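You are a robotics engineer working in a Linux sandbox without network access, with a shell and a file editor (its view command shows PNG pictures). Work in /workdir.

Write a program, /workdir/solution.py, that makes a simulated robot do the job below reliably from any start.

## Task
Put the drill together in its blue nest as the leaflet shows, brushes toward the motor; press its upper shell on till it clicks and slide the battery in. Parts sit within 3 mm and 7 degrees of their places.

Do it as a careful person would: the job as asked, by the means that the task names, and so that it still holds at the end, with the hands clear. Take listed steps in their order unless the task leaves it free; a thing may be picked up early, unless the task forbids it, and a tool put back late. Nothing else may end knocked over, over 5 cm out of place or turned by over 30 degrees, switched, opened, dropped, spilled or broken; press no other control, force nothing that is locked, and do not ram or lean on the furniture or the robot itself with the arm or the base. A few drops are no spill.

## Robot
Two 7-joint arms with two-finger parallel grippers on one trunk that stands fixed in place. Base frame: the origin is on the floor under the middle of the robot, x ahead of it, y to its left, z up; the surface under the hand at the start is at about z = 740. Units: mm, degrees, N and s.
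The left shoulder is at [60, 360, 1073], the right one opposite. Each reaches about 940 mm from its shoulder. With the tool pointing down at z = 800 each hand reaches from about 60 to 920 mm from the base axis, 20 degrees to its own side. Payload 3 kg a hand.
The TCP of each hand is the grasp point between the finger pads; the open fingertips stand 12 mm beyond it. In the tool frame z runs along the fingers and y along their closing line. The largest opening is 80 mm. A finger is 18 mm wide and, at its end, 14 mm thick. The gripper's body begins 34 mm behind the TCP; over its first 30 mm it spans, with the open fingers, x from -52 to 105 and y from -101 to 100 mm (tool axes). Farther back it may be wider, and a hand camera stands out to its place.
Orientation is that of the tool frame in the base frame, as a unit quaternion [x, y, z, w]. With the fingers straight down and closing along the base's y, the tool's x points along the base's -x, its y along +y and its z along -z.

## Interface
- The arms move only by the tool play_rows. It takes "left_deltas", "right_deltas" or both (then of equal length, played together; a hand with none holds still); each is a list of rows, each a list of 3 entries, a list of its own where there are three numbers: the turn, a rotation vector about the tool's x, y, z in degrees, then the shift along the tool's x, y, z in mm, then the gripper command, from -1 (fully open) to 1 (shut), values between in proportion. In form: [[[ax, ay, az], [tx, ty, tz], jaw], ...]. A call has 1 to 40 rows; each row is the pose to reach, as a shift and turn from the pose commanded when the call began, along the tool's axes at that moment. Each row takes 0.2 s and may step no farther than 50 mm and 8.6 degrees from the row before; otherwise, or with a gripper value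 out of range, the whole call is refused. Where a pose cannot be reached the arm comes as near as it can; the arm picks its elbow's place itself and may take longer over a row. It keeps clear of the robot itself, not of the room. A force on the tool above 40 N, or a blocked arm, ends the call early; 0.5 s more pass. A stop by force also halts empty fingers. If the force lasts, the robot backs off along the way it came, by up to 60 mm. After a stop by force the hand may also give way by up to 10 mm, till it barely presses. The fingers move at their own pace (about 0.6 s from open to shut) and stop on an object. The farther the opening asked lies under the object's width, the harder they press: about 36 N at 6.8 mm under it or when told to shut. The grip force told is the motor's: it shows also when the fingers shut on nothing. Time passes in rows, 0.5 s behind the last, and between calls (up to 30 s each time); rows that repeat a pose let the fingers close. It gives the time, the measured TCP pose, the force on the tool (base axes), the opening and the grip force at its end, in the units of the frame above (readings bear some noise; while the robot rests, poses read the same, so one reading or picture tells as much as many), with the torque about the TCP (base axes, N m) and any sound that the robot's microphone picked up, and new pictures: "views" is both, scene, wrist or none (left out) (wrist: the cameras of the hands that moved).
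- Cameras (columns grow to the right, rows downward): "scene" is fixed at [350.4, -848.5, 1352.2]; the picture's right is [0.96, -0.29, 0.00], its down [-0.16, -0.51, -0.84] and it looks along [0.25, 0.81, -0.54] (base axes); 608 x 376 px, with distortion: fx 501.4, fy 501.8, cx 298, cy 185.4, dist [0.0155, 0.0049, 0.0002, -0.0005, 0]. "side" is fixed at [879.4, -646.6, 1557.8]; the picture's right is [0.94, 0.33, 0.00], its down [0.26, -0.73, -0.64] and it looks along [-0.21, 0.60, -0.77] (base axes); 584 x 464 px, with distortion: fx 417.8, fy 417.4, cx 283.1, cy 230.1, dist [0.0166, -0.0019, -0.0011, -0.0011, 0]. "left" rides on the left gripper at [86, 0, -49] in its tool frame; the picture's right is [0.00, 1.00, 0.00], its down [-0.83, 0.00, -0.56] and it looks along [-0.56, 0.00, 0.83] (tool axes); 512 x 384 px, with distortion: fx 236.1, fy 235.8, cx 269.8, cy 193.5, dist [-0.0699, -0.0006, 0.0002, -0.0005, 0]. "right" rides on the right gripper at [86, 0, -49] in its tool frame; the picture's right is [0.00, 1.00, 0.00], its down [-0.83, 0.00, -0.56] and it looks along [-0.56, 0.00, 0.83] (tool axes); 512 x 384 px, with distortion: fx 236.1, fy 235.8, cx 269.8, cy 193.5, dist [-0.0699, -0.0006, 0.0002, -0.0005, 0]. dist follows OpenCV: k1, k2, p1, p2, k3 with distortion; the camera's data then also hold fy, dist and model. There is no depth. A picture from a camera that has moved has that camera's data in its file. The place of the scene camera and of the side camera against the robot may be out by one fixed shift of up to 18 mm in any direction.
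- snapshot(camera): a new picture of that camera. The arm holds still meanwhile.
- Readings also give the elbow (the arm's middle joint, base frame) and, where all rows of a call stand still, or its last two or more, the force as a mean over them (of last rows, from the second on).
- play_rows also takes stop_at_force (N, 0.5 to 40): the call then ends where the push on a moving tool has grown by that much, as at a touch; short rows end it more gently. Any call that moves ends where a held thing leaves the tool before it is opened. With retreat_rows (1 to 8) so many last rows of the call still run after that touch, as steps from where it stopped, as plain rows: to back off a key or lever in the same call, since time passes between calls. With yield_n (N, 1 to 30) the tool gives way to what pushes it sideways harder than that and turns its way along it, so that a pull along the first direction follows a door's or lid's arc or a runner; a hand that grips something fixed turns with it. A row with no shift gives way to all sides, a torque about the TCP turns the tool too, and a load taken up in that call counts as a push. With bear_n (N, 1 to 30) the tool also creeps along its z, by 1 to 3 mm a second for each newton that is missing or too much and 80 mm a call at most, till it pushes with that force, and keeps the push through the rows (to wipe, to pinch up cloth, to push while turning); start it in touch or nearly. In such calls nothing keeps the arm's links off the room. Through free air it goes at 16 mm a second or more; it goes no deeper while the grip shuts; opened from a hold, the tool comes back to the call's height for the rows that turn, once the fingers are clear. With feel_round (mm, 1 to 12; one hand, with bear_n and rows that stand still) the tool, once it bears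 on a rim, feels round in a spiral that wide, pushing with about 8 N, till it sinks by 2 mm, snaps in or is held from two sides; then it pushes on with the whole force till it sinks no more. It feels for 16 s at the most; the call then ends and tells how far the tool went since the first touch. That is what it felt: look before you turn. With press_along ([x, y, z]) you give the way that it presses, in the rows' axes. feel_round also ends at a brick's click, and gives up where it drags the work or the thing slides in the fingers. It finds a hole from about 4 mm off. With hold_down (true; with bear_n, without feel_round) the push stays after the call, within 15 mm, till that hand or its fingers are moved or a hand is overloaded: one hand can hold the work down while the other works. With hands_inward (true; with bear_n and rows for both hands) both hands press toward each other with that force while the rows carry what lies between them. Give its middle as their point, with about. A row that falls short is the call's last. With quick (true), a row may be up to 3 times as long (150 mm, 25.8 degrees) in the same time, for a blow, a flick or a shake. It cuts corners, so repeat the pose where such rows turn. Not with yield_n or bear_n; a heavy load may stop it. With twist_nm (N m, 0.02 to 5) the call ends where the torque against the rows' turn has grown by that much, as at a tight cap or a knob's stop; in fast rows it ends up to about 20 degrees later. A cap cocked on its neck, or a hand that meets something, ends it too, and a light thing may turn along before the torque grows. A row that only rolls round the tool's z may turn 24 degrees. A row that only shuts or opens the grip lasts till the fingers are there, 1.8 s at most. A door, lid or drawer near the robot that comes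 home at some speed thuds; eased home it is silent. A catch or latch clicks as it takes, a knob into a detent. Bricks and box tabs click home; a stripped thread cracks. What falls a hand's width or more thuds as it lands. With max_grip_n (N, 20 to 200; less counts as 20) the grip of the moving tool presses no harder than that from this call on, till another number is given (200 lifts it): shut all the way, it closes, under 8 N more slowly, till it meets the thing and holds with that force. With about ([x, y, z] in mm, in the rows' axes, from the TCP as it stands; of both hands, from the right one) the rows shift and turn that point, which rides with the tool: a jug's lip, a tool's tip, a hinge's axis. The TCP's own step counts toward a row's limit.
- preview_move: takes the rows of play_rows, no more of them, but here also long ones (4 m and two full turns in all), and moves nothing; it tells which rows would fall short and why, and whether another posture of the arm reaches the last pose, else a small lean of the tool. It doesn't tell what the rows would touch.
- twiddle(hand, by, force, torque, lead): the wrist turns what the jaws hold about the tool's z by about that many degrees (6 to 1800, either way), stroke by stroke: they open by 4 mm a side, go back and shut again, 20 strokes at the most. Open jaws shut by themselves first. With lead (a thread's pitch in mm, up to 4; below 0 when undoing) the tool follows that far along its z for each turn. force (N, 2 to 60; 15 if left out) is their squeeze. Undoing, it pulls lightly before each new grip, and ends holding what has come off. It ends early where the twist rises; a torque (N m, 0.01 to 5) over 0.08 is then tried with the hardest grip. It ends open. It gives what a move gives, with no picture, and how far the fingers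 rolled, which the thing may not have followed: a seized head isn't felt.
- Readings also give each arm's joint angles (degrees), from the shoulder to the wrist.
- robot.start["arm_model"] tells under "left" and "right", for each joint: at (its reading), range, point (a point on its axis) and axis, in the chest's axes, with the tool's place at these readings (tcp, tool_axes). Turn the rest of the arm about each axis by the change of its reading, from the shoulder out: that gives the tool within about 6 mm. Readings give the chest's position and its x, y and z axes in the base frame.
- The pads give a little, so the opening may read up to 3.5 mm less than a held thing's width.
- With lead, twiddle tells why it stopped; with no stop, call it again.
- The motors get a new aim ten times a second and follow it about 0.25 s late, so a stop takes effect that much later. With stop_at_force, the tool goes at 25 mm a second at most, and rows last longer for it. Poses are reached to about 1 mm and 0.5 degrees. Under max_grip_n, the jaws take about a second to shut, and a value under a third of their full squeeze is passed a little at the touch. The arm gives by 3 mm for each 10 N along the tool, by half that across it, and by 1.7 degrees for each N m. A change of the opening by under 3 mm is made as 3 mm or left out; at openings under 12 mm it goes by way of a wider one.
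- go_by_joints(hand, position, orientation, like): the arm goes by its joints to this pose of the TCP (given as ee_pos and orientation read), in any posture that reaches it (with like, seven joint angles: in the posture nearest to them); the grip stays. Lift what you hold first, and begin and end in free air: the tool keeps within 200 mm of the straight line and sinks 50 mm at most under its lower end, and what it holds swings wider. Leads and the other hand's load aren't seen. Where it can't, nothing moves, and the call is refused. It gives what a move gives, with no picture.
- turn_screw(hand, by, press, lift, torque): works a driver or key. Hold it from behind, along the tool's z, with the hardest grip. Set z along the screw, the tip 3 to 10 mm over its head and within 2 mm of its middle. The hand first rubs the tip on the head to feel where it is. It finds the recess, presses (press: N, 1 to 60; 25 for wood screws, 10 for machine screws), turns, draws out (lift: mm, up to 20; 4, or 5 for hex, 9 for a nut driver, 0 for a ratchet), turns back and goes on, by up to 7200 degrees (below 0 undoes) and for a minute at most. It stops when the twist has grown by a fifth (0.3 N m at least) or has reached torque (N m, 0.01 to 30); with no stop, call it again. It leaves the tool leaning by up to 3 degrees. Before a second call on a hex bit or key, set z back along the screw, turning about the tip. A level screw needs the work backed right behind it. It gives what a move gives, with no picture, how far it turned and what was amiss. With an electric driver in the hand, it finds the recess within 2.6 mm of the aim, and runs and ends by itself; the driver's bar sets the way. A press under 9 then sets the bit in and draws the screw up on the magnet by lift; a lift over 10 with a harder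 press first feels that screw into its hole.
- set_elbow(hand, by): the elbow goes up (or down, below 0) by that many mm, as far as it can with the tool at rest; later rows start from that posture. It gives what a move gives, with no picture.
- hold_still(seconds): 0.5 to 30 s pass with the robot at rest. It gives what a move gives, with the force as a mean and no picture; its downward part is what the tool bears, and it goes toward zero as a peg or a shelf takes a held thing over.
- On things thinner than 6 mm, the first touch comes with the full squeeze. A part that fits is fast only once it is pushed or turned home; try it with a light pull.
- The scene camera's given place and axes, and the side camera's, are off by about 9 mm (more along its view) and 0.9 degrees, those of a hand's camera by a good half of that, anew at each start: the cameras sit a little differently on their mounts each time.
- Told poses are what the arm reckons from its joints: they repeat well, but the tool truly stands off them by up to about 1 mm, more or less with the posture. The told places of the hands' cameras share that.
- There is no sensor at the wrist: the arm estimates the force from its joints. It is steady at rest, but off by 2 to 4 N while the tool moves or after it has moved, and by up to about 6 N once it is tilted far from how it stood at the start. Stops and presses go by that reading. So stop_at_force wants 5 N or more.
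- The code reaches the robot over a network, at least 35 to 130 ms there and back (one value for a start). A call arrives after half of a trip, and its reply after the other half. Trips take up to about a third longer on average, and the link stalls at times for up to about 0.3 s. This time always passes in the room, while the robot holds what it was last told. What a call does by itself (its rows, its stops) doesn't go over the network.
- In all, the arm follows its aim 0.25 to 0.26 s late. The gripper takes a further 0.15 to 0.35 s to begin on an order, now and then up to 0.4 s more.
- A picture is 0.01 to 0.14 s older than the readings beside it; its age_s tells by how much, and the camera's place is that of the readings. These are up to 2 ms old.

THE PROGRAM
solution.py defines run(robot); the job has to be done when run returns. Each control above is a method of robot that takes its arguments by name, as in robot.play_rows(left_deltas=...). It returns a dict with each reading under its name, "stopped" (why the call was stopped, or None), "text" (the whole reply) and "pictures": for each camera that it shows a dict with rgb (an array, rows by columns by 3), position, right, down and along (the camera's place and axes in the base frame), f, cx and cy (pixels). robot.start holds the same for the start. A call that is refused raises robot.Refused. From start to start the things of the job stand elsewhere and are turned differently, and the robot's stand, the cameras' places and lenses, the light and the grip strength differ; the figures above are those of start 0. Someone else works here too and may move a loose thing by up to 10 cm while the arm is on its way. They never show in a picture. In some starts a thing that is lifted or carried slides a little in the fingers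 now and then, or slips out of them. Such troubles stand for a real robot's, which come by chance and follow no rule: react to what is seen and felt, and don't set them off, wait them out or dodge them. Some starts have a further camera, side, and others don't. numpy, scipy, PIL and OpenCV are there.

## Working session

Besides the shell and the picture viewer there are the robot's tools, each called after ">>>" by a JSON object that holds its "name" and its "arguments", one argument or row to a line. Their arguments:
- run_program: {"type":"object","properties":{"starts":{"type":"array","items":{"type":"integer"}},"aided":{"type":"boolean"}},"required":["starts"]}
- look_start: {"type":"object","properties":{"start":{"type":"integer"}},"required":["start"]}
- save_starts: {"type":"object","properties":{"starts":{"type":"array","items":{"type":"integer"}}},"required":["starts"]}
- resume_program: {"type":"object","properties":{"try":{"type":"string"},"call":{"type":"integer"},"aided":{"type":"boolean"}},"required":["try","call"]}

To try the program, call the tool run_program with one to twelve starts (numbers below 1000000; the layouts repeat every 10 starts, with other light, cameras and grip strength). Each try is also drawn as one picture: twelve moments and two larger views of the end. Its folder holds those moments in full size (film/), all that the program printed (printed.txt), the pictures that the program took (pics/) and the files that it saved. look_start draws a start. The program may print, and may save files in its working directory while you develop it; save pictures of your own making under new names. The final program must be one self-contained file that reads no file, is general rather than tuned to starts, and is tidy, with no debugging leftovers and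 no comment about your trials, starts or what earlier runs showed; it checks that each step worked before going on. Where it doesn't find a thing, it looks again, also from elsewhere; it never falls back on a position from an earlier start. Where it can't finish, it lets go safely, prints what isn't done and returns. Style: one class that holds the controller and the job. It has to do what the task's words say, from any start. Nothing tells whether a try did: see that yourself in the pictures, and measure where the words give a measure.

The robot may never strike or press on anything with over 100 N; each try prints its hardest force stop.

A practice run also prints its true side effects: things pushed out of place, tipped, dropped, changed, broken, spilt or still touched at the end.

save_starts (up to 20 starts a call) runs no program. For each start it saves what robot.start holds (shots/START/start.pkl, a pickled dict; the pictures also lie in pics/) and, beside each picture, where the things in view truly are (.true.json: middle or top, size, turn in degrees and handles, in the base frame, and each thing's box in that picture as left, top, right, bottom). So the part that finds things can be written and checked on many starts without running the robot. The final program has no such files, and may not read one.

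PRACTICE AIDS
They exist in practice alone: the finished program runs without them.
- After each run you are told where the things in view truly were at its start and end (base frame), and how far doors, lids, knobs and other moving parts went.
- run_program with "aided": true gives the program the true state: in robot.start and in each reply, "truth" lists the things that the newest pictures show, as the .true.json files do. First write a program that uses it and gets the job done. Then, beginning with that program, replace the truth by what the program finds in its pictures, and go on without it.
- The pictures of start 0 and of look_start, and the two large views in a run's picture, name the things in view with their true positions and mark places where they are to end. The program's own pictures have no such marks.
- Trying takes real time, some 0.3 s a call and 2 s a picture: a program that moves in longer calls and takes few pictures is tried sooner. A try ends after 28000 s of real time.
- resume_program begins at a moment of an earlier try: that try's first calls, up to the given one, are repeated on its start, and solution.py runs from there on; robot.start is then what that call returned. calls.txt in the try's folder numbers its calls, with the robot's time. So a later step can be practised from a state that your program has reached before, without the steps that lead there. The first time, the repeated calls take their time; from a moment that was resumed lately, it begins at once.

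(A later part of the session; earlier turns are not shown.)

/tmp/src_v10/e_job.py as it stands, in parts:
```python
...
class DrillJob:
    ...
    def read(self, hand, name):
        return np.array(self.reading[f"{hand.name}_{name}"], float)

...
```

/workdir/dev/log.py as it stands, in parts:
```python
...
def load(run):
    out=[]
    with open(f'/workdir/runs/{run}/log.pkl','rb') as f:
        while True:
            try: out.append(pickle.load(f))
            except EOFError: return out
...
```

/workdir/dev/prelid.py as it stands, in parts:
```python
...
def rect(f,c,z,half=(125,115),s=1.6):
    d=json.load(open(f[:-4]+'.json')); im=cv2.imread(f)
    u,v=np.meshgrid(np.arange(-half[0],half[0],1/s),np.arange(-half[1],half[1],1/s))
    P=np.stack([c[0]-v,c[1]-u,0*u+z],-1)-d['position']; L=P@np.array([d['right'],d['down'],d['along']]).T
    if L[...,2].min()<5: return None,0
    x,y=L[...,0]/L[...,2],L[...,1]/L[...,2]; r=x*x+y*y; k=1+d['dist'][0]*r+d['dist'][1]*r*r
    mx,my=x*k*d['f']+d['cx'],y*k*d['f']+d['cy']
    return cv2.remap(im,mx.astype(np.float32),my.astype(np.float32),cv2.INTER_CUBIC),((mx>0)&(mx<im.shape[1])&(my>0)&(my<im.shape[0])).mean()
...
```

>>> {"name": "run_program", "arguments": {
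  "starts": [132,133,134,135,136,137]
}}

```text
start 132: the program ran to its end; ended at 1030 s after 436 calls; force stops 0; side effects: none; picture: runs/053_start132/film.png
truly, at the start (base frame, mm): gear unit with chuck middle [565.0, 191.0, 760.0], turned 149.0 degrees; drill motor middle [480.0, -23.0, 758.0], turned 17.0 degrees; brass brush holder middle [638.0, 280.0, 752.0], turned -54.0 degrees; brass brush holder middle [718.0, 105.0, 752.0], turned 50.0 degrees; dust filter middle [777.0, 169.0, 753.0], turned 45.0 degrees; red speed slide middle [806.0, -93.0, 751.0], turned -48.0 degrees; white work light middle [780.0, -1.0, 751.0], turned -107.0 degrees; yellow reversing lever middle [680.0, 212.0, 751.0], turned -156.0 degrees; belt clip middle [556.0, 100.0, 751.0], turned -138.0 degrees; trigger switch middle [446.0, 122.0, 756.0], turned 61.0 degrees; blue capacitor middle [765.0, 219.0, 755.0], turned 126.0 degrees; green control board middle [491.0, -86.0, 756.0], turned 148.0 degrees; grey terminal block middle [705.0, -197.0, 755.0], turned 171.0 degrees; drill battery middle [474.0, -305.0, 764.0], turned 10.0 degrees; upper drill shell middle [683.0, -328.0, 752.0], turned 8.0 degrees; lower drill shell middle [637.0, -84.0, 758.0], turned -90.0 degrees
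truly, at the end (base frame, mm): gear unit with chuck middle [700.0, -8.0, 770.0], turned -90.0 degrees; drill motor middle [699.0, -106.0, 770.0], turned -90.0 degrees; brass brush holder middle [685.0, -126.0, 770.0], turned -90.0 degrees; dust filter middle [699.0, -147.0, 770.0], turned 90.0 degrees; red speed slide middle [727.0, -44.0, 770.0], turned -90.0 degrees; white work light middle [673.0, -34.0, 770.0], turned 90.0 degrees; yellow reversing lever middle [658.0, -68.0, 769.0], turned 10.0 degrees; belt clip middle [580.0, -135.0, 770.0], turned -170.0 degrees; trigger switch middle [640.0, -87.0, 770.0], turned -80.0 degrees; blue capacitor middle [619.0, -103.0, 769.0], turned -98.0 degrees; green control board middle [604.0, -105.0, 770.0], turned 100.0 degrees; grey terminal block middle [592.0, -107.0, 769.0], turned 100.0 degrees; drill battery middle [549.0, -114.0, 770.0], turned -80.0 degrees; upper drill shell middle [638.0, -84.0, 782.0], turned -90.0 degrees
Setback: the belt clip is not where it was.
The drill is together.

start 133: the program ran to its end; ended at 950 s after 418 calls; force stops 1, the hardest at 40 N; side effects: none; picture: runs/053_start133/film.png
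truly, at the start (base frame, mm): gear unit with chuck middle [793.0, 241.0, 760.0], turned -132.0 degrees; drill motor middle [785.0, -133.0, 758.0], turned 15.0 degrees; brass brush holder middle [480.0, 196.0, 752.0], turned 159.0 degrees; brass brush holder middle [652.0, 131.0, 752.0], turned 172.0 degrees; dust filter middle [438.0, 167.0, 753.0], turned -87.0 degrees; red speed slide middle [545.0, 139.0, 751.0], turned 122.0 degrees; white work light middle [771.0, 48.0, 751.0], turned 94.0 degrees; yellow reversing lever middle [695.0, 78.0, 751.0], turned 140.0 degrees; belt clip middle [545.0, 213.0, 751.0], turned 51.0 degrees; trigger switch middle [480.0, -241.0, 756.0], turned 100.0 degrees; blue capacitor middle [589.0, 151.0, 755.0], turned 108.0 degrees; green control board middle [582.0, -313.0, 756.0], turned -62.0 degrees; grey terminal block middle [804.0, 56.0, 755.0], turned 131.0 degrees; drill battery middle [480.0, 37.0, 764.0], turned -100.0 degrees; upper drill shell middle [739.0, -328.0, 752.0], turned -8.0 degrees; lower drill shell middle [637.0, -84.0, 758.0], turned -90.0 degrees
truly, at the end (base frame, mm): gear unit with chuck middle [700.0, -9.0, 770.0], turned -90.0 degrees; drill motor middle [699.0, -106.0, 770.0], turned -90.0 degrees; brass brush holder middle [685.0, -126.0, 770.0], turned -90.0 degrees; brass brush holder middle [713.0, -126.0, 770.0], turned 90.0 degrees; dust filter middle [699.0, -147.0, 770.0], turned -90.0 degrees; red speed slide middle [727.0, -43.0, 770.0], turned -90.0 degrees; white work light middle [673.0, -34.0, 770.0], turned 90.0 degrees; yellow reversing lever middle [658.0, -68.0, 769.0], turned 10.0 degrees; belt clip middle [581.0, -135.0, 770.0], turned -170.0 degrees; trigger switch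 middle [640.0, -87.0, 770.0], turned -80.0 degrees; green control board middle [604.0, -105.0, 770.0], turned -80.0 degrees; grey terminal block middle [592.0, -107.0, 769.0], turned 100.0 degrees; drill battery middle [550.0, -115.0, 770.0], turned -80.0 degrees; upper drill shell middle [638.0, -85.0, 782.0], turned -90.0 degrees
Setback: the brush holder stands otherwise than it seemed.
Setback: the fingers did not close on the trigger switch.
Setback: something holds the left hand back.
Setback: something holds the left hand back.
The drill is together.

start 134: the program ran to its end; ended at 877 s after 402 calls; force stops 0; side effects: none; picture: runs/053_start134/film.png
truly, at the start (base frame, mm): gear unit with chuck middle [778.0, 175.0, 760.0], turned -89.0 degrees; drill motor middle [765.0, 14.0, 758.0], turned 86.0 degrees; brass brush holder middle [555.0, 18.0, 752.0], turned 4.0 degrees; brass brush holder middle [440.0, 90.0, 752.0], turned 134.0 degrees; dust filter middle [626.0, 127.0, 753.0], turned 6.0 degrees; red speed slide middle [791.0, -82.0, 751.0], turned 178.0 degrees; white work light middle [576.0, 63.0, 751.0], turned -180.0 degrees; yellow reversing lever middle [623.0, 56.0, 751.0], turned -1.0 degrees; belt clip middle [684.0, 197.0, 751.0], turned 74.0 degrees; trigger switch middle [572.0, 193.0, 756.0], turned 85.0 degrees; blue capacitor middle [733.0, 115.0, 755.0], turned 112.0 degrees; green control board middle [852.0, -378.0, 756.0], turned 35.0 degrees; grey terminal block middle [488.0, -370.0, 755.0], turned -63.0 degrees; drill battery middle [469.0, -120.0, 764.0], turned 80.0 degrees; upper drill shell middle [661.0, -374.0, 752.0], turned -109.0 degrees; lower drill shell middle [637.0,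 -134.0, 758.0], turned -90.0 degrees
truly, at the end (base frame, mm): gear unit with chuck middle [700.0, -58.0, 770.0], turned -90.0 degrees; drill motor middle [700.0, -156.0, 770.0], turned -91.0 degrees; brass brush holder middle [714.0, -175.0, 770.0], turned 89.0 degrees; brass brush holder middle [686.0, -175.0, 770.0], turned -90.0 degrees; dust filter middle [699.0, -196.0, 770.0], turned 90.0 degrees; red speed slide middle [727.0, -94.0, 770.0], turned -90.0 degrees; white work light middle [673.0, -83.0, 770.0], turned 90.0 degrees; yellow reversing lever middle [659.0, -117.0, 769.0], turned 10.0 degrees; belt clip middle [581.0, -185.0, 770.0], turned -170.0 degrees; trigger switch middle [640.0, -136.0, 770.0], turned -80.0 degrees; blue capacitor middle [619.0, -152.0, 769.0], turned 23.0 degrees; green control board middle [604.0, -155.0, 770.0], turned -81.0 degrees; grey terminal block middle [591.0, -157.0, 769.0], turned 100.0 degrees; drill battery middle [550.0, -164.0, 770.0], turned -80.0 degrees; upper drill shell middle [638.0, -134.0, 782.0], turned -90.0 degrees
The drill is together.

start 135: the program ran to its end; ended at 924 s after 398 calls; force stops 0; side effects: none; picture: runs/053_start135/film.png
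truly, at the start (base frame, mm): gear unit with chuck middle [720.0, 275.0, 760.0], turned -168.0 degrees; drill motor middle [760.0, 34.0, 758.0], turned -89.0 degrees; brass brush holder middle [707.0, 179.0, 752.0], turned -102.0 degrees; brass brush holder middle [701.0, 98.0, 752.0], turned -178.0 degrees; dust filter middle [571.0, 213.0, 753.0], turned -161.0 degrees; red speed slide middle [544.0, -202.0, 751.0], turned 93.0 degrees; white work light middle [898.0, 254.0, 751.0], turned 55.0 degrees; yellow reversing lever middle [399.0, 13.0, 751.0], turned 134.0 degrees; belt clip middle [655.0, 147.0, 751.0], turned 70.0 degrees; trigger switch middle [577.0, 84.0, 756.0], turned 96.0 degrees; blue capacitor middle [801.0, -68.0, 755.0], turned 169.0 degrees; green control board middle [784.0, 144.0, 756.0], turned -60.0 degrees; grey terminal block middle [757.0, -164.0, 755.0], turned -157.0 degrees; drill battery middle [390.0, -173.0, 764.0], turned 147.0 degrees; upper drill shell middle [633.0, -373.0, 752.0], turned 0.0 degrees; lower drill shell middle [637.0, -84.0, 758.0], turned -90.0 degrees
truly, at the end (base frame, mm): gear unit with chuck middle [700.0, -8.0, 770.0], turned -90.0 degrees; drill motor middle [700.0, -106.0, 770.0], turned -90.0 degrees; brass brush holder middle [685.0, -125.0, 770.0], turned -90.0 degrees; brass brush holder middle [714.0, -125.0, 770.0], turned 90.0 degrees; dust filter middle [700.0, -147.0, 770.0], turned 90.0 degrees; red speed slide middle [727.0, -43.0, 770.0], turned -90.0 degrees; white work light middle [673.0, -33.0, 770.0], turned 90.0 degrees; yellow reversing lever middle [658.0, -68.0, 769.0], turned 10.0 degrees; belt clip middle [581.0, -135.0, 770.0], turned -170.0 degrees; trigger switch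 middle [641.0, -86.0, 770.0], turned -80.0 degrees; blue capacitor middle [620.0, -103.0, 769.0], turned -21.0 degrees; green control board middle [604.0, -105.0, 770.0], turned 100.0 degrees; grey terminal block middle [592.0, -107.0, 769.0], turned -80.0 degrees; drill battery middle [550.0, -114.0, 770.0], turned -80.0 degrees; upper drill shell middle [638.0, -84.0, 782.0], turned -90.0 degrees
Setback: the brush holder stands otherwise than it seemed.
The drill is together.

start 136: the program ran to its end; ended at 914 s after 380 calls; force stops 0; side effects: none; picture: runs/053_start136/film.png
truly, at the start (base frame, mm): gear unit with chuck middle [768.0, 188.0, 760.0], turned -89.0 degrees; drill motor middle [594.0, 199.0, 758.0], turned 61.0 degrees; brass brush holder middle [752.0, -161.0, 752.0], turned 18.0 degrees; brass brush holder middle [922.0, 159.0, 752.0], turned -159.0 degrees; dust filter middle [667.0, 192.0, 753.0], turned -162.0 degrees; red speed slide middle [458.0, -82.0, 751.0], turned 169.0 degrees; white work light middle [419.0, -42.0, 751.0], turned 56.0 degrees; yellow reversing lever middle [770.0, -88.0, 751.0], turned -140.0 degrees; belt clip middle [535.0, 177.0, 751.0], turned 96.0 degrees; trigger switch middle [413.0, 136.0, 756.0], turned -144.0 degrees; blue capacitor middle [554.0, -221.0, 755.0], turned -149.0 degrees; green control board middle [655.0, 75.0, 756.0], turned 82.0 degrees; grey terminal block middle [641.0, -223.0, 755.0], turned -105.0 degrees; drill battery middle [418.0, -159.0, 764.0], turned 117.0 degrees; upper drill shell middle [595.0, -366.0, 752.0], turned 70.0 degrees; lower drill shell middle [637.0, -84.0, 758.0], turned -90.0 degrees
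truly, at the end (base frame, mm): gear unit with chuck middle [697.0, -5.0, 770.0], turned -89.0 degrees; drill motor middle [699.0, -105.0, 770.0], turned -89.0 degrees; brass brush holder middle [714.0, -123.0, 770.0], turned 91.0 degrees; brass brush holder middle [685.0, -124.0, 770.0], turned -89.0 degrees; dust filter middle [700.0, -145.0, 770.0], turned 91.0 degrees; red speed slide middle [726.0, -41.0, 770.0], turned -89.0 degrees; white work light middle [670.0, -32.0, 770.0], turned 91.0 degrees; yellow reversing lever middle [657.0, -67.0, 769.0], turned 11.0 degrees; belt clip middle [580.0, -136.0, 770.0], turned -169.0 degrees; trigger switch middle [639.0, -85.0, 770.0], turned -79.0 degrees; blue capacitor middle [618.0, -102.0, 769.0], turned 125.0 degrees; green control board middle [603.0, -106.0, 770.0], turned -79.0 degrees; grey terminal block middle [591.0, -108.0, 769.0], turned -79.0 degrees; drill battery middle [549.0, -115.0, 770.0], turned -80.0 degrees; upper drill shell middle [637.0, -84.0, 782.0], turned -89.0 degrees
Setback: the brush holder stands otherwise than it seemed.
Setback: the brush holder stands otherwise than it seemed.
Setback: the brush holder stands otherwise than it seemed.
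The drill is together.

start 137: the program ran to its end; ended at 1130 s after 437 calls; force stops 0; side effects: none; picture: runs/053_start137/film.png
truly, at the start (base frame, mm): gear unit with chuck middle [765.0, 269.0, 760.0], turned -80.0 degrees; drill motor middle [799.0, 61.0, 758.0], turned -114.0 degrees; brass brush holder middle [571.0, 312.0, 752.0], turned 81.0 degrees; brass brush holder middle [416.0, 51.0, 752.0], turned 46.0 degrees; dust filter middle [482.0, 196.0, 753.0], turned 17.0 degrees; red speed slide middle [481.0, 87.0, 751.0], turned 60.0 degrees; white work light middle [434.0, 139.0, 751.0], turned 141.0 degrees; yellow reversing lever middle [527.0, 248.0, 751.0], turned 1.0 degrees; belt clip middle [696.0, 353.0, 751.0], turned -119.0 degrees; trigger switch middle [689.0, 254.0, 756.0], turned 165.0 degrees; blue capacitor middle [830.0, 252.0, 755.0], turned 41.0 degrees; green control board middle [434.0, -118.0, 756.0], turned 140.0 degrees; grey terminal block middle [721.0, -125.0, 755.0], turned -3.0 degrees; drill battery middle [555.0, -244.0, 764.0], turned 169.0 degrees; upper drill shell middle [712.0, -265.0, 752.0], turned 21.0 degrees; lower drill shell middle [637.0, 16.0, 758.0], turned -90.0 degrees
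truly, at the end (base frame, mm): gear unit with chuck middle [700.0, 92.0, 770.0], turned -90.0 degrees; drill motor middle [699.0, -6.0, 770.0], turned -89.0 degrees; brass brush holder middle [686.0, -26.0, 770.0], turned -90.0 degrees; red speed slide middle [727.0, 57.0, 770.0], turned -90.0 degrees; white work light middle [672.0, 67.0, 770.0], turned 90.0 degrees; yellow reversing lever middle [658.0, 32.0, 769.0], turned 10.0 degrees; belt clip middle [581.0, -36.0, 770.0], turned -170.0 degrees; trigger switch middle [640.0, 13.0, 770.0], turned -80.0 degrees; blue capacitor middle [619.0, -3.0, 769.0], turned -128.0 degrees; green control board middle [604.0, -5.0, 770.0], turned -80.0 degrees; grey terminal block middle [591.0, -7.0, 769.0], turned -80.0 degrees; drill battery middle [549.0, -15.0, 770.0], turned -81.0 degrees; upper drill shell middle [638.0, 15.0, 782.0], turned -90.0 degrees
Setback: the speed slide stands otherwise than it seemed.
Setback: the motor is not where it was.
Setback: the gear unit slipped out of the fingers.
Setback: the battery slipped out of the fingers.
The drill is together.
```

```bash
cd /workdir; cat dev/prelid.py; python3 dev/prelid.py 052_start127 -30 -14
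```

```text
# sheet of the last views of the open shell, and of the closed one, straightened to the shell's plane
import sys,glob,json,cv2,numpy as np
def rect(f,c,z,half=(125,115),s=1.6):
    d=json.load(open(f[:-4]+'.json')); im=cv2.imread(f)
    u,v=np.meshgrid(np.arange(-half[0],half[0],1/s),np.arange(-half[1],half[1],1/s))
    P=np.stack([c[0]-v,c[1]-u,0*u+z],-1)-d['position']; L=P@np.array([d['right'],d['down'],d['along']]).T
    if L[...,2].min()<5: return None,0
    x,y=L[...,0]/L[...,2],L[...,1]/L[...,2]; r=x*x+y*y; k=1+d['dist'][0]*r+d['dist'][1]*r*r
    mx,my=x*k*d['f']+d['cx'],y*k*d['f']+d['cy']
    return cv2.remap(im,mx.astype(np.float32),my.astype(np.float32),cv2.INTER_CUBIC),((mx>0)&(mx<im.shape[1])&(my>0)&(my<im.shape[0])).mean()
run=sys.argv[1]; fs=sorted(glob.glob(f'/workdir/runs/{run}/pics/*.png'))
a,b=int(sys.argv[2]),int(sys.argv[3]); ims=[]
for f in fs[a:b]:
    im=cv2.resize(cv2.imread(f),(320,240)); cv2.putText(im,f[-14:],(2,12),0,.4,(0,0,255),1); ims.append(im)
ims+=[ims[0]*0]*(-len(ims)%4); cv2.imwrite('/workdir/pics/m.png',np.vstack([np.hstack(ims[i:i+4]) for i in range(0,len(ims),4)]))
```

```bash
cd /workdir; cat > dev/prelid2.py <<'E'
# the three look-round pictures before the upper shell, straightened to the shell's plane
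import sys,glob,json,cv2,numpy as np
src=open('/workdir/dev/prelid.py').read().split('run=sys.argv')[0]; exec(src)
rows=[]
for run,cy in (('052_start127',16),('053_start132',-84),('053_start133',-84),('053_start137',16)):
    fs=sorted(glob.glob(f'/workdir/runs/{run}/pics/*.png')); out=[]
    for f in fs[-60:]:
        d=json.load(open(f[:-4]+'.json'))
        out.append((f[-13:],np.round(d['position']).astype(int).tolist()))
    print(run,len(fs)); print([o for o in out if 895<o[1][2]<912])
E
python3 dev/prelid2.py; cat runs/053_start133/calls.txt | awk '{print}' | sed -n 1,3p; grep -n -i "force\|stop" runs/053_start133/calls.txt | head; ls runs/053_start133 runs/053_start133/film
```

```text
052_start127 186
[('435_right.png', [583, 21, 902]), ('436_right.png', [654, -130, 904]), ('437_right.png', [724, 23, 903]), ('460_right.png', [582, 22, 904]), ('461_right.png', [655, -127, 903]), ('463_right.png', [723, 27, 902])]
053_start132 179
[('428_right.png', [624, 50, 904]), ('429_right.png', [584, -108, 903]), ('430_right.png', [722, -87, 904]), ('451_right.png', [582, -109, 903]), ('452_right.png', [707, -222, 903]), ('453_right.png', [714, -50, 902])]
053_start133 175
[('409_right.png', [573, -60, 903]), ('410_right.png', [607, -195, 903]), ('411_right.png', [695, -85, 903]), ('434_right.png', [571, -59, 903]), ('435_right.png', [605, -193, 904]), ('436_right.png', [693, -84, 903])]
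053_start137 186
[('412_right.png', [583, 22, 902]), ('413_right.png', [654, -128, 903]), ('414_right.png', [725, 25, 902]), ('438_right.png', [583, 24, 904]), ('439_right.png', [718, -13, 904]), ('440_right.png', [675, 131, 903]), ('450_right.png', [513, -96, 896]), ('452_right.png', [602, -192, 896]), ('455_right.png', [582, 24, 904]), ('456_right.png', [718, -14, 904]), ('457_right.png', [676, 131, 904])]
1 4.8 s play_rows
2 7.1 s go_by_joints
3 13.5 s play_rows
runs/053_start133:
calls.txt
film
film.png
pics
printed.txt
solution.py

runs/053_start133/film:
00_0s.png
01_29s.png
02_79s.png
03_136s.png
04_177s.png
05_223s.png
06_318s.png
07_399s.png
08_497s.png
09_620s.png
10_851s.png
11_950s.png
```

View /workdir/runs/053_start133/film.png

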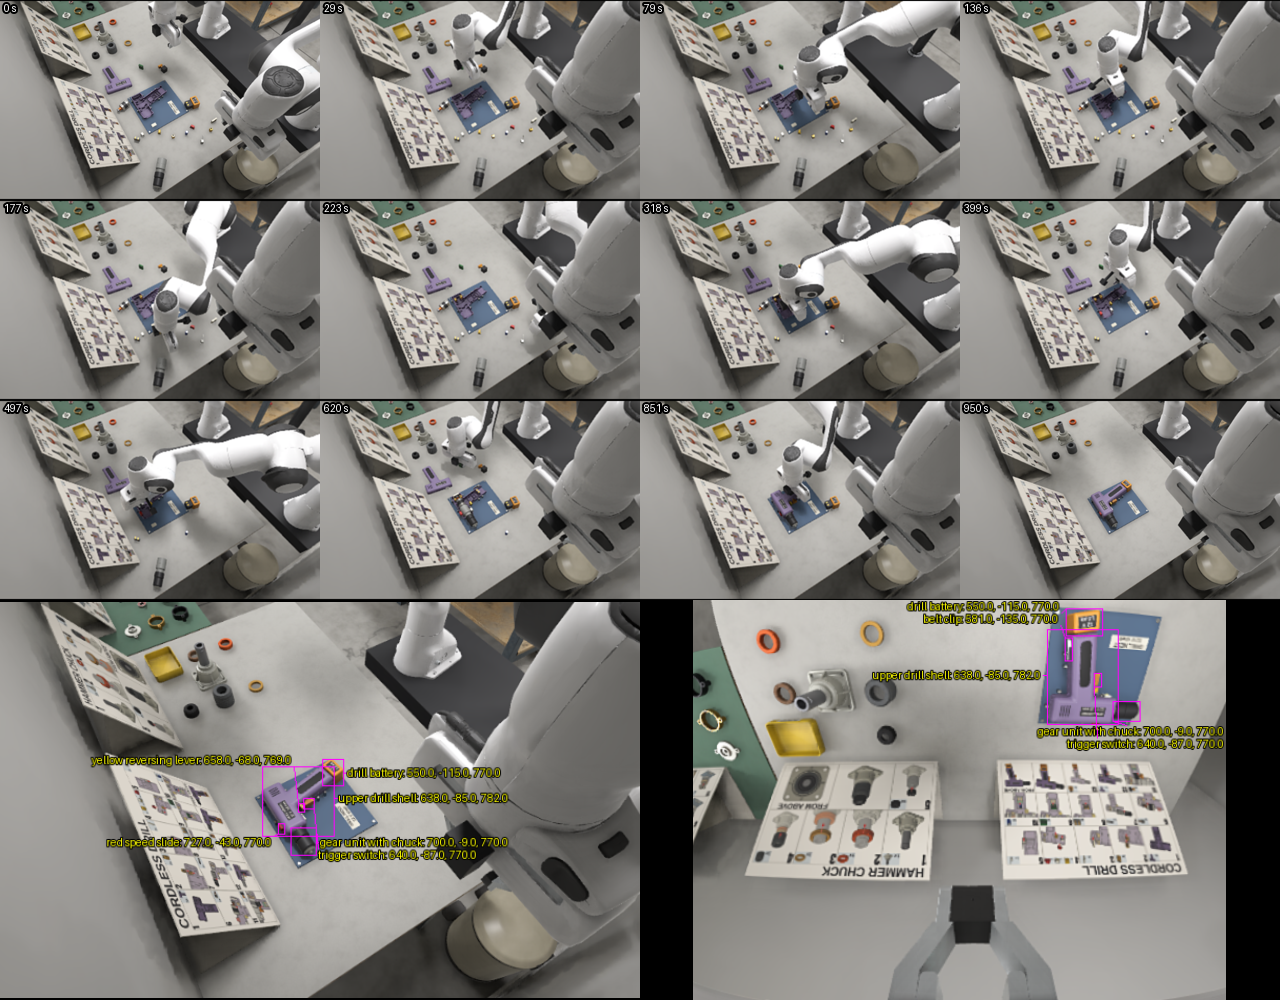

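```bash
cd /workdir; cat > dev/prelid2.py <<'E'
import sys,glob,json,cv2,numpy as np
src=open('/workdir/dev/prelid.py').read().split('run=sys.argv')[0]; exec(src)
ims=[]
for run,cy,n in (('052_start127',16,437),('053_start132',-84,430),('053_start133',-84,411),('053_start137',16,414)):
    im,_=rect(f'/workdir/runs/{run}/pics/{n}_right.png',(650,cy-10),775,(85,100),3.0); cv2.putText(im,run,(4,16),0,.6,(0,0,255),1); ims.append(im)
cv2.imwrite('/workdir/pics/m.png',np.vstack([np.hstack(ims[:2]),np.hstack(ims[2:])]))
E
python3 dev/prelid2.py; python3 - <<'E'
import glob,json,numpy as np
for f in sorted(glob.glob('/workdir/runs/053_start133/pics/*.json'))[-48:]:
    d=json.load(open(f)); print(f[-14:-5],np.round(d['position']).astype(int).tolist(),d.get('time',''),end=' | ')
E
tail -75 runs/053_start133/calls.txt | tr '\n' ';'
```

```text
350_right [536, -117, 856]  | 354_right [536, -117, 832]  | 356_right [595, -107, 883]  | 358_right [668, -94, 883]  | 359_right [453, -234, 883]  | 360_right [393, -244, 842]  | 361_right [393, -244, 826]  | 366_right [443, -97, 888]  | 367_right [425, -249, 888]  | 368_right [533, -214, 887]  | /373_left [667, -96, 886]  | /374_left [453, -234, 888]  | /375_left [393, -246, 848]  | /376_left [393, -246, 832]  | /378_left [617, -107, 886]  | /379_left [504, -225, 887]  | /380_left [562, -214, 847]  | /381_left [562, -214, 831]  | 386_right [617, -105, 882]  | 387_right [524, -221, 883]  | 388_right [563, -212, 842]  | 389_right [563, -212, 826]  | 393_right [558, -113, 882]  | 394_right [558, -114, 864]  | 403_right [557, -112, 840]  | 406_right [616, -102, 883]  | 409_right [573, -60, 903]  | 410_right [607, -195, 903]  | 411_right [695, -85, 903]  | 412_right [757, -379, 884]  | 413_right [758, -439, 836]  | 414_right [758, -439, 805]  |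 419_right [532, -119, 883]  | 420_right [533, -119, 851]  | 429_right [532, -117, 833]  | 431_right [590, -107, 887]  | 434_right [571, -59, 903]  | 435_right [605, -193, 904]  | 436_right [693, -84, 903]  | 437_right [490, 36, 886]  | 438_right [549, 26, 858]  | 439_right [549, 25, 820]  | 442_right [584, -108, 886]  | 443_right [584, -108, 829]  | 449_right [619, -102, 827]  | 451_right [560, -112, 887]  | 452_right [487, -177, 853]  | 458_right [572, -55, 854]  | 344 780.5 s play_rows;345 782.5 s play_rows;346 784.1 s play_rows;347 785.8 s play_rows;348 787.2 s play_rows;349 794.0 s play_rows;350 795.2 s play_rows;351 796.5 s play_rows;352 797.2 s play_rows;353 797.9 s play_rows;354 798.7 s play_rows;355 799.5 s play_rows;356 800.2 s play_rows;357 804.4 s play_rows;358 805.1 s play_rows;359 807.1 s play_rows;360 808.6 s play_rows;361 810.2 s play_rows;362 810.6 s preview_move;363 811.5 s play_rows;364 814.5 s play_rows;365 818.8 s play_rows;366 823.0 s play_rows;367 831.1 s play_rows;368 833.0 s play_rows;369 835.8 s play_rows;370 838.1 s play_rows;371 838.8 s play_rows;372 840.6 s play_rows;373 841.9 s play_rows;374 846.8 s play_rows;375 848.2 s play_rows;376 849.8 s play_rows;377 850.6 s play_rows;378 851.3 s play_rows;379 852.1 s play_rows;380 855.0 s play_rows;381 859.3 s play_rows;382 860.0 s play_rows;383 861.8 s play_rows;384 863.4 s play_rows;385 864.9 s play_rows;386 865.6 s preview_move;387 866.6 s play_rows;388 869.6 s play_rows;389 873.9 s play_rows;390 878.1 s play_rows;391 882.0 s play_rows;392 883.7 s play_rows;393 886.6 s play_rows;394 889.7 s play_rows;395 891.1 s play_rows;396 894.6 s play_rows;397 896.3 s play_rows;398 898.5 s play_rows;399 906.1 s play_rows;400 907.8 s play_rows;401 908.6 s play_rows;402 910.5 s play_rows;403 912.1 s play_rows;404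 913.7 s play_rows;405 920.9 s play_rows;406 921.9 s play_rows;407 924.5 s play_rows;408 929.3 s play_rows;409 930.1 s play_rows;410 931.4 s play_rows;411 933.6 s play_rows;412 934.6 s play_rows;413 937.2 s play_rows;414 942.6 s play_rows;415 943.4 s play_rows;416 944.7 s play_rows;417 947.3 s play_rows;418 949.5 s go_by_joints;
```

View /workdir/pics/m.png

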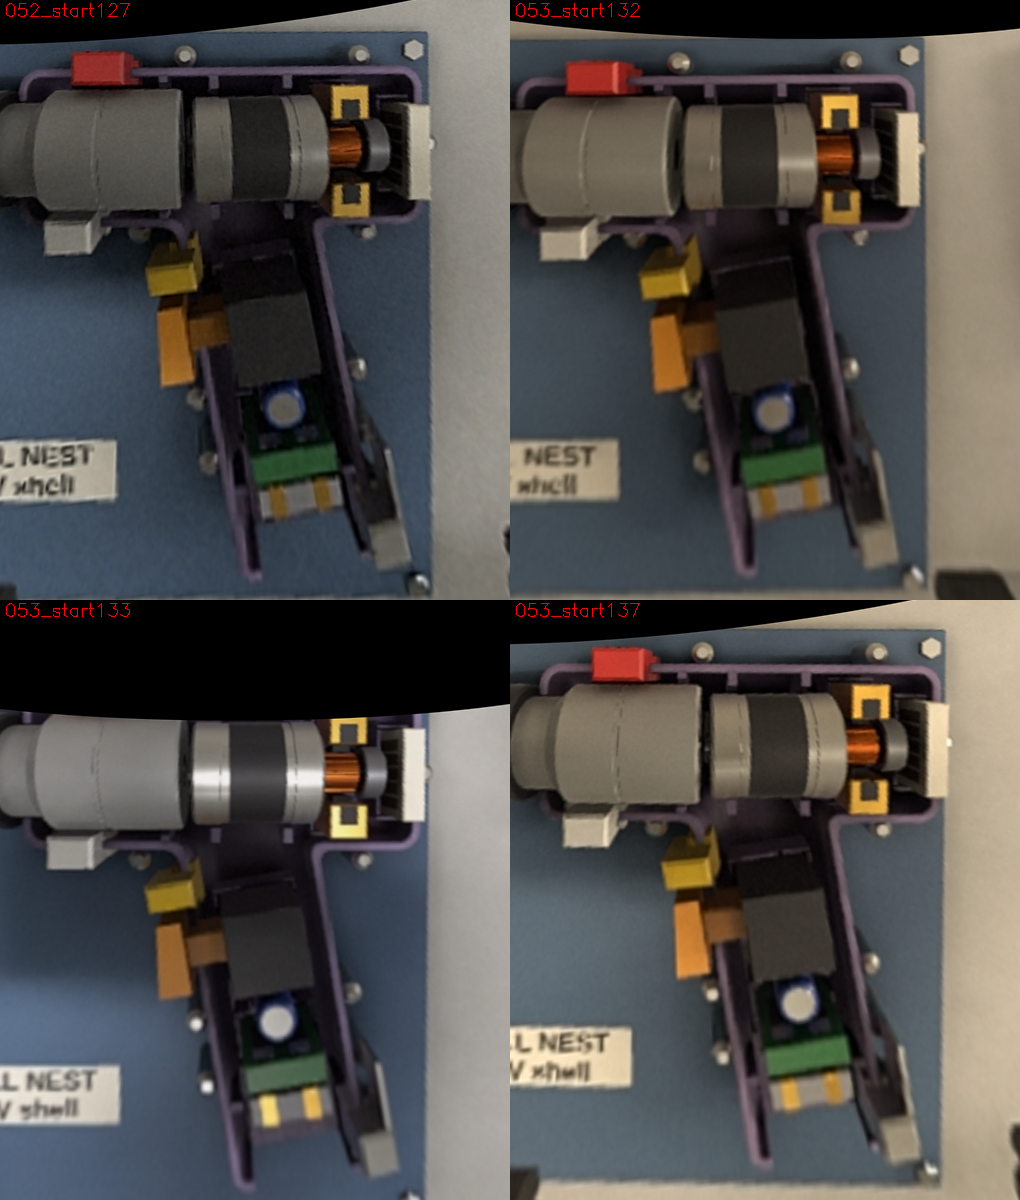

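```bash
cd /workdir; python3 - <<'E'
import cv2,numpy as np,glob,json
ims=[]
for n in ('359_right','360_right','361_right','366_right','374_left','376_left','381_left','388_right','389_right'):
    f=f'/workdir/runs/053_start133/pics/{n}.png'; im=cv2.resize(cv2.imread(f),(426,320)); cv2.putText(im,n,(2,14),0,.5,(0,0,255),1); ims.append(im)
    d=json.load(open(f[:-4]+'.json')); print(n,np.round(d['position'],1),np.round(d['along'],2),np.round(d['right'],2))
cv2.imwrite('/workdir/pics/m.png',np.vstack([np.hstack(ims[i:i+3]) for i in (0,3,6)]))
E
sed -n 312,345p runs/053_start133/calls.txt | tr '\n' ';'; cat runs/053_start133/printed.txt
```

```text
359_right [ 452.6 -233.7  883.2] [ 0.55  0.11 -0.83] [-0.18  0.98  0.01]
360_right [ 393.4 -244.2  842.4] [ 0.55  0.11 -0.83] [-0.18  0.98  0.01]
361_right [ 393.4 -244.2  826.1] [ 0.55  0.11 -0.83] [-0.18  0.98  0.01]
366_right [442.6 -96.9 887.6] [ 0.44 -0.35 -0.83] [ 0.61  0.79 -0.  ]
374_left [ 452.6 -233.8  887.7] [ 0.55  0.1  -0.83] [-0.19  0.98 -0.  ]
376_left [ 393.3 -246.1  831.8] [ 0.55  0.1  -0.83] [-0.19  0.98 -0.  ]
381_left [ 561.7 -213.9  830.8] [-0.55 -0.11 -0.82] [ 0.19 -0.98  0.01]
388_right [ 563.3 -211.6  842.5] [-0.55 -0.11 -0.83] [ 0.19 -0.98  0.  ]
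389_right [ 563.1 -212.5  826.5] [-0.55 -0.11 -0.83] [ 0.19 -0.98  0.  ]
312 668.2 s play_rows;313 669.9 s play_rows;314 671.5 s play_rows;315 673.1 s play_rows;316 673.4 s preview_move;317 679.6 s play_rows;318 686.3 s play_rows;319 688.2 s play_rows;320 690.3 s play_rows;321 691.9 s play_rows;322 693.3 s play_rows;323 694.4 s play_rows;324 697.4 s play_rows;325 699.9 s play_rows;326 706.3 s play_rows;327 726.5 s play_rows;328 728.7 s go_by_joints;329 728.9 s preview_move;330 734.7 s play_rows;331 741.4 s play_rows;332 743.2 s play_rows;333 745.1 s play_rows;334 745.8 s preview_move;335 748.8 s play_rows;336 755.0 s play_rows;337 756.8 s play_rows;338 758.8 s play_rows;339 765.5 s play_rows;340 767.7 s go_by_joints;341 767.8 s preview_move;342 772.0 s play_rows;343 778.7 s play_rows;344 780.5 s play_rows;345 782.5 s play_rows;Setback: the brush holder stands otherwise than it seemed.
Setback: the fingers did not close on the trigger switch.
Setback: something holds the left hand back.
Setback: something holds the left hand back.
The drill is together.
```

View /workdir/pics/m.png

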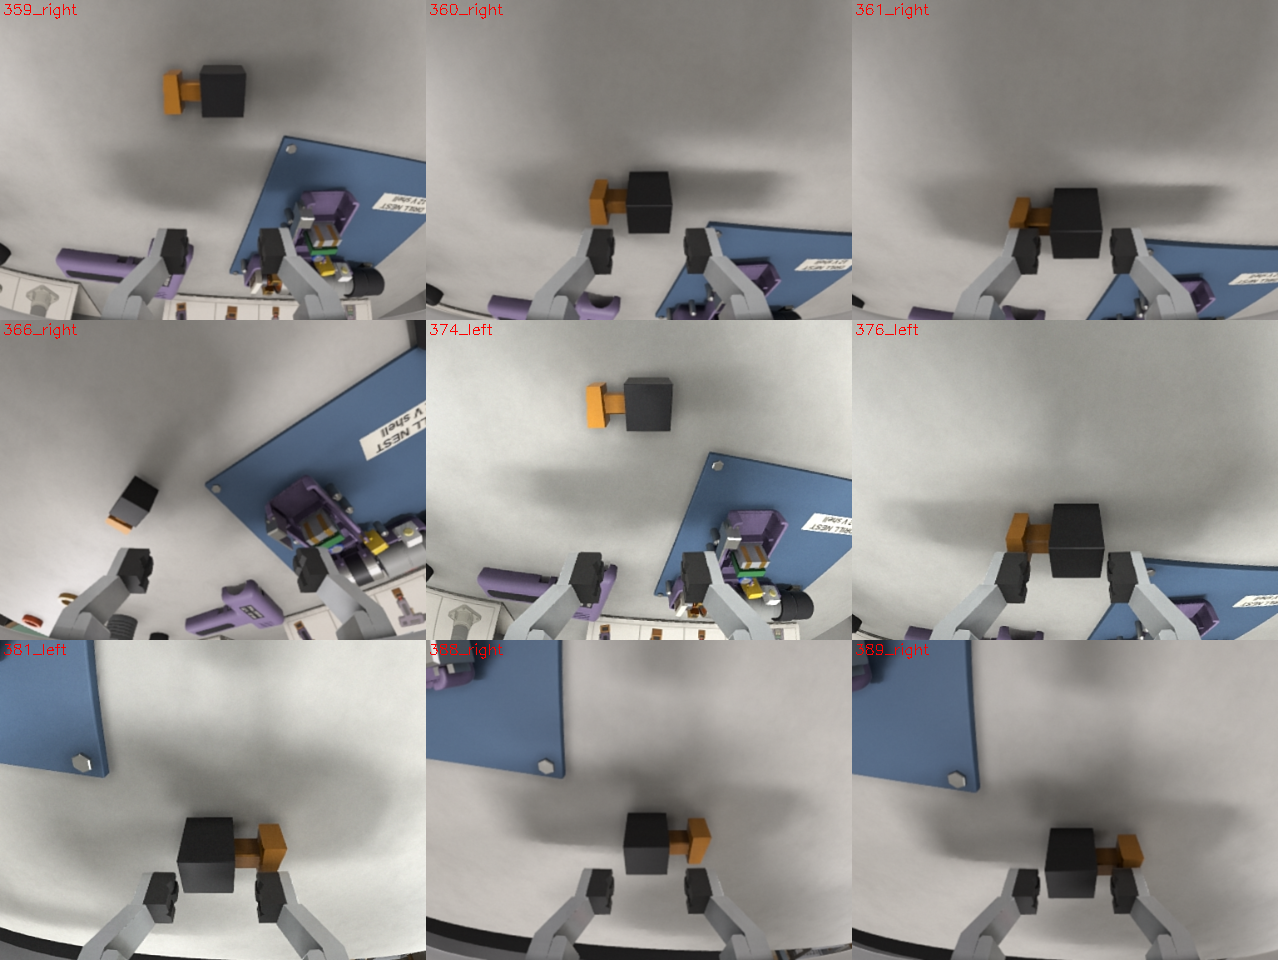

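```bash
cd /workdir; python3 dev/build.py; grep -n "trigger" -A14 src/b_models.py | sed -n 1,60p
```

```text
1987 lines
178:        kind("trigger switch",
179-             [block("black", 12.95, 12.95, (0, 32), 0.6, 1.2), block("orange", (-28, -12), 5.55, (10.7, 21.5)),
180-              block("orange", (-36.9, -27), 12.9, (8.1, 24.9))],
181-             [HANDLE @ pose((0, -58.4, 14))], [(0, 0, 37.6, 0, 26, 1), (0, 0, 30.5, 90, 26, 0)], flip=(1, 0, 0)),
182-        kind("upper shell", upper_shell(), [pose((0, 0, RIM))],
183-             [(*apply(HANDLE, (0, -85, 14.5)), 10, 50, 0), (-36, 0, 14.5, 90, 56, 3)], topples=False),
184-        kind("battery",
185-             [block("orange", 24.8, (-35.1, 0), (0, 48), 5, 5, 5.1), block("black", 16.9, (-2, 31.5), (9.2, 39.1)),
186-              block("black", 16.8, (-27.5, -7.9), (45, 48.1))]
187-             + [block("gold", (3.85 * s, 10.1 * s), (18.4, 27.7), (35, 39.2)) for s in SIDES],
188-             [HANDLE @ pose((0, -151.5, 6))], [(0, -17.5, 32, 0, 50, 0)], entry=0.6, back=(0, -35, 0)),
189-    ]
190-
191-
192-def nest_plate():
```

>>> {"name": "run_program", "arguments": {
  "starts": [133,126],
  "aided": true
}}

```text
start 133: the program ran to its end; ended at 909 s after 401 calls; force stops 0; side effects: none; picture: runs/054_start133/film.png
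truly, at the start (base frame, mm): gear unit with chuck middle [793.0, 241.0, 760.0], turned -132.0 degrees; drill motor middle [785.0, -133.0, 758.0], turned 15.0 degrees; brass brush holder middle [480.0, 196.0, 752.0], turned 159.0 degrees; brass brush holder middle [652.0, 131.0, 752.0], turned 172.0 degrees; dust filter middle [438.0, 167.0, 753.0], turned -87.0 degrees; red speed slide middle [545.0, 139.0, 751.0], turned 122.0 degrees; white work light middle [771.0, 48.0, 751.0], turned 94.0 degrees; yellow reversing lever middle [695.0, 78.0, 751.0], turned 140.0 degrees; belt clip middle [545.0, 213.0, 751.0], turned 51.0 degrees; trigger switch middle [480.0, -241.0, 756.0], turned 100.0 degrees; blue capacitor middle [589.0, 151.0, 755.0], turned 108.0 degrees; green control board middle [582.0, -313.0, 756.0], turned -62.0 degrees; grey terminal block middle [804.0, 56.0, 755.0], turned 131.0 degrees; drill battery middle [480.0, 37.0, 764.0], turned -100.0 degrees; upper drill shell middle [739.0, -328.0, 752.0], turned -8.0 degrees; lower drill shell middle [637.0, -84.0, 758.0], turned -90.0 degrees
truly, at the end (base frame, mm): gear unit with chuck middle [700.0, -7.0, 770.0], turned -90.0 degrees; drill motor middle [700.0, -106.0, 770.0], turned -90.0 degrees; brass brush holder middle [685.0, -126.0, 770.0], turned -90.0 degrees; brass brush holder middle [714.0, -126.0, 770.0], turned 91.0 degrees; dust filter middle [700.0, -147.0, 770.0], turned -90.0 degrees; red speed slide middle [727.0, -43.0, 770.0], turned -90.0 degrees; white work light middle [672.0, -33.0, 770.0], turned 90.0 degrees; yellow reversing lever middle [658.0, -68.0, 769.0], turned 10.0 degrees; belt clip middle [581.0, -136.0, 770.0], turned -170.0 degrees; trigger switch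 middle [640.0, -86.0, 770.0], turned -80.0 degrees; green control board middle [604.0, -106.0, 770.0], turned -80.0 degrees; grey terminal block middle [591.0, -108.0, 769.0], turned 100.0 degrees; drill battery middle [550.0, -115.0, 770.0], turned -80.0 degrees; upper drill shell middle [638.0, -85.0, 782.0], turned -90.0 degrees
Setback: the brush holder stands otherwise than it seemed.
Setback: the motor slipped out of the fingers.
The drill is together.
cpu 185 real 599 robot 909 calls 401

start 126: the program ran to its end; ended at 940 s after 422 calls; force stops 0; side effects: none; picture: runs/054_start126/film.png
truly, at the start (base frame, mm): gear unit with chuck middle [768.0, 188.0, 760.0], turned -89.0 degrees; drill motor middle [594.0, 199.0, 758.0], turned 61.0 degrees; brass brush holder middle [752.0, -161.0, 752.0], turned 18.0 degrees; brass brush holder middle [922.0, 159.0, 752.0], turned -159.0 degrees; dust filter middle [667.0, 192.0, 753.0], turned -162.0 degrees; red speed slide middle [458.0, -82.0, 751.0], turned 169.0 degrees; white work light middle [419.0, -42.0, 751.0], turned 56.0 degrees; yellow reversing lever middle [770.0, -88.0, 751.0], turned -140.0 degrees; belt clip middle [535.0, 177.0, 751.0], turned 96.0 degrees; trigger switch middle [413.0, 136.0, 756.0], turned -144.0 degrees; blue capacitor middle [554.0, -221.0, 755.0], turned -149.0 degrees; green control board middle [655.0, 75.0, 756.0], turned 82.0 degrees; grey terminal block middle [641.0, -223.0, 755.0], turned -105.0 degrees; drill battery middle [418.0, -159.0, 764.0], turned 117.0 degrees; upper drill shell middle [595.0, -366.0, 752.0], turned 70.0 degrees; lower drill shell middle [637.0, -84.0, 758.0], turned -90.0 degrees
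truly, at the end (base frame, mm): gear unit with chuck middle [699.0, -7.0, 770.0], turned -90.0 degrees; drill motor middle [699.0, -106.0, 770.0], turned -89.0 degrees; brass brush holder middle [685.0, -125.0, 770.0], turned -90.0 degrees; brass brush holder middle [714.0, -125.0, 770.0], turned 90.0 degrees; dust filter middle [700.0, -146.0, 770.0], turned 90.0 degrees; red speed slide middle [728.0, -43.0, 770.0], turned -90.0 degrees; white work light middle [672.0, -33.0, 770.0], turned 90.0 degrees; yellow reversing lever middle [659.0, -67.0, 769.0], turned 10.0 degrees; belt clip middle [581.0, -135.0, 770.0], turned -170.0 degrees; trigger switch middle [640.0, -86.0, 770.0], turned -80.0 degrees; blue capacitor middle [619.0, -103.0, 769.0], turned 149.0 degrees; green control board middle [604.0, -105.0, 770.0], turned -80.0 degrees; grey terminal block middle [592.0, -107.0, 769.0], turned -80.0 degrees; drill battery middle [549.0, -114.0, 770.0], turned -80.0 degrees; upper drill shell middle [638.0, -84.0, 782.0], turned -90.0 degrees
Setback: the brush holder stands otherwise than it seemed.
The drill is together.
cpu 174 real 609 robot 940 calls 422
```

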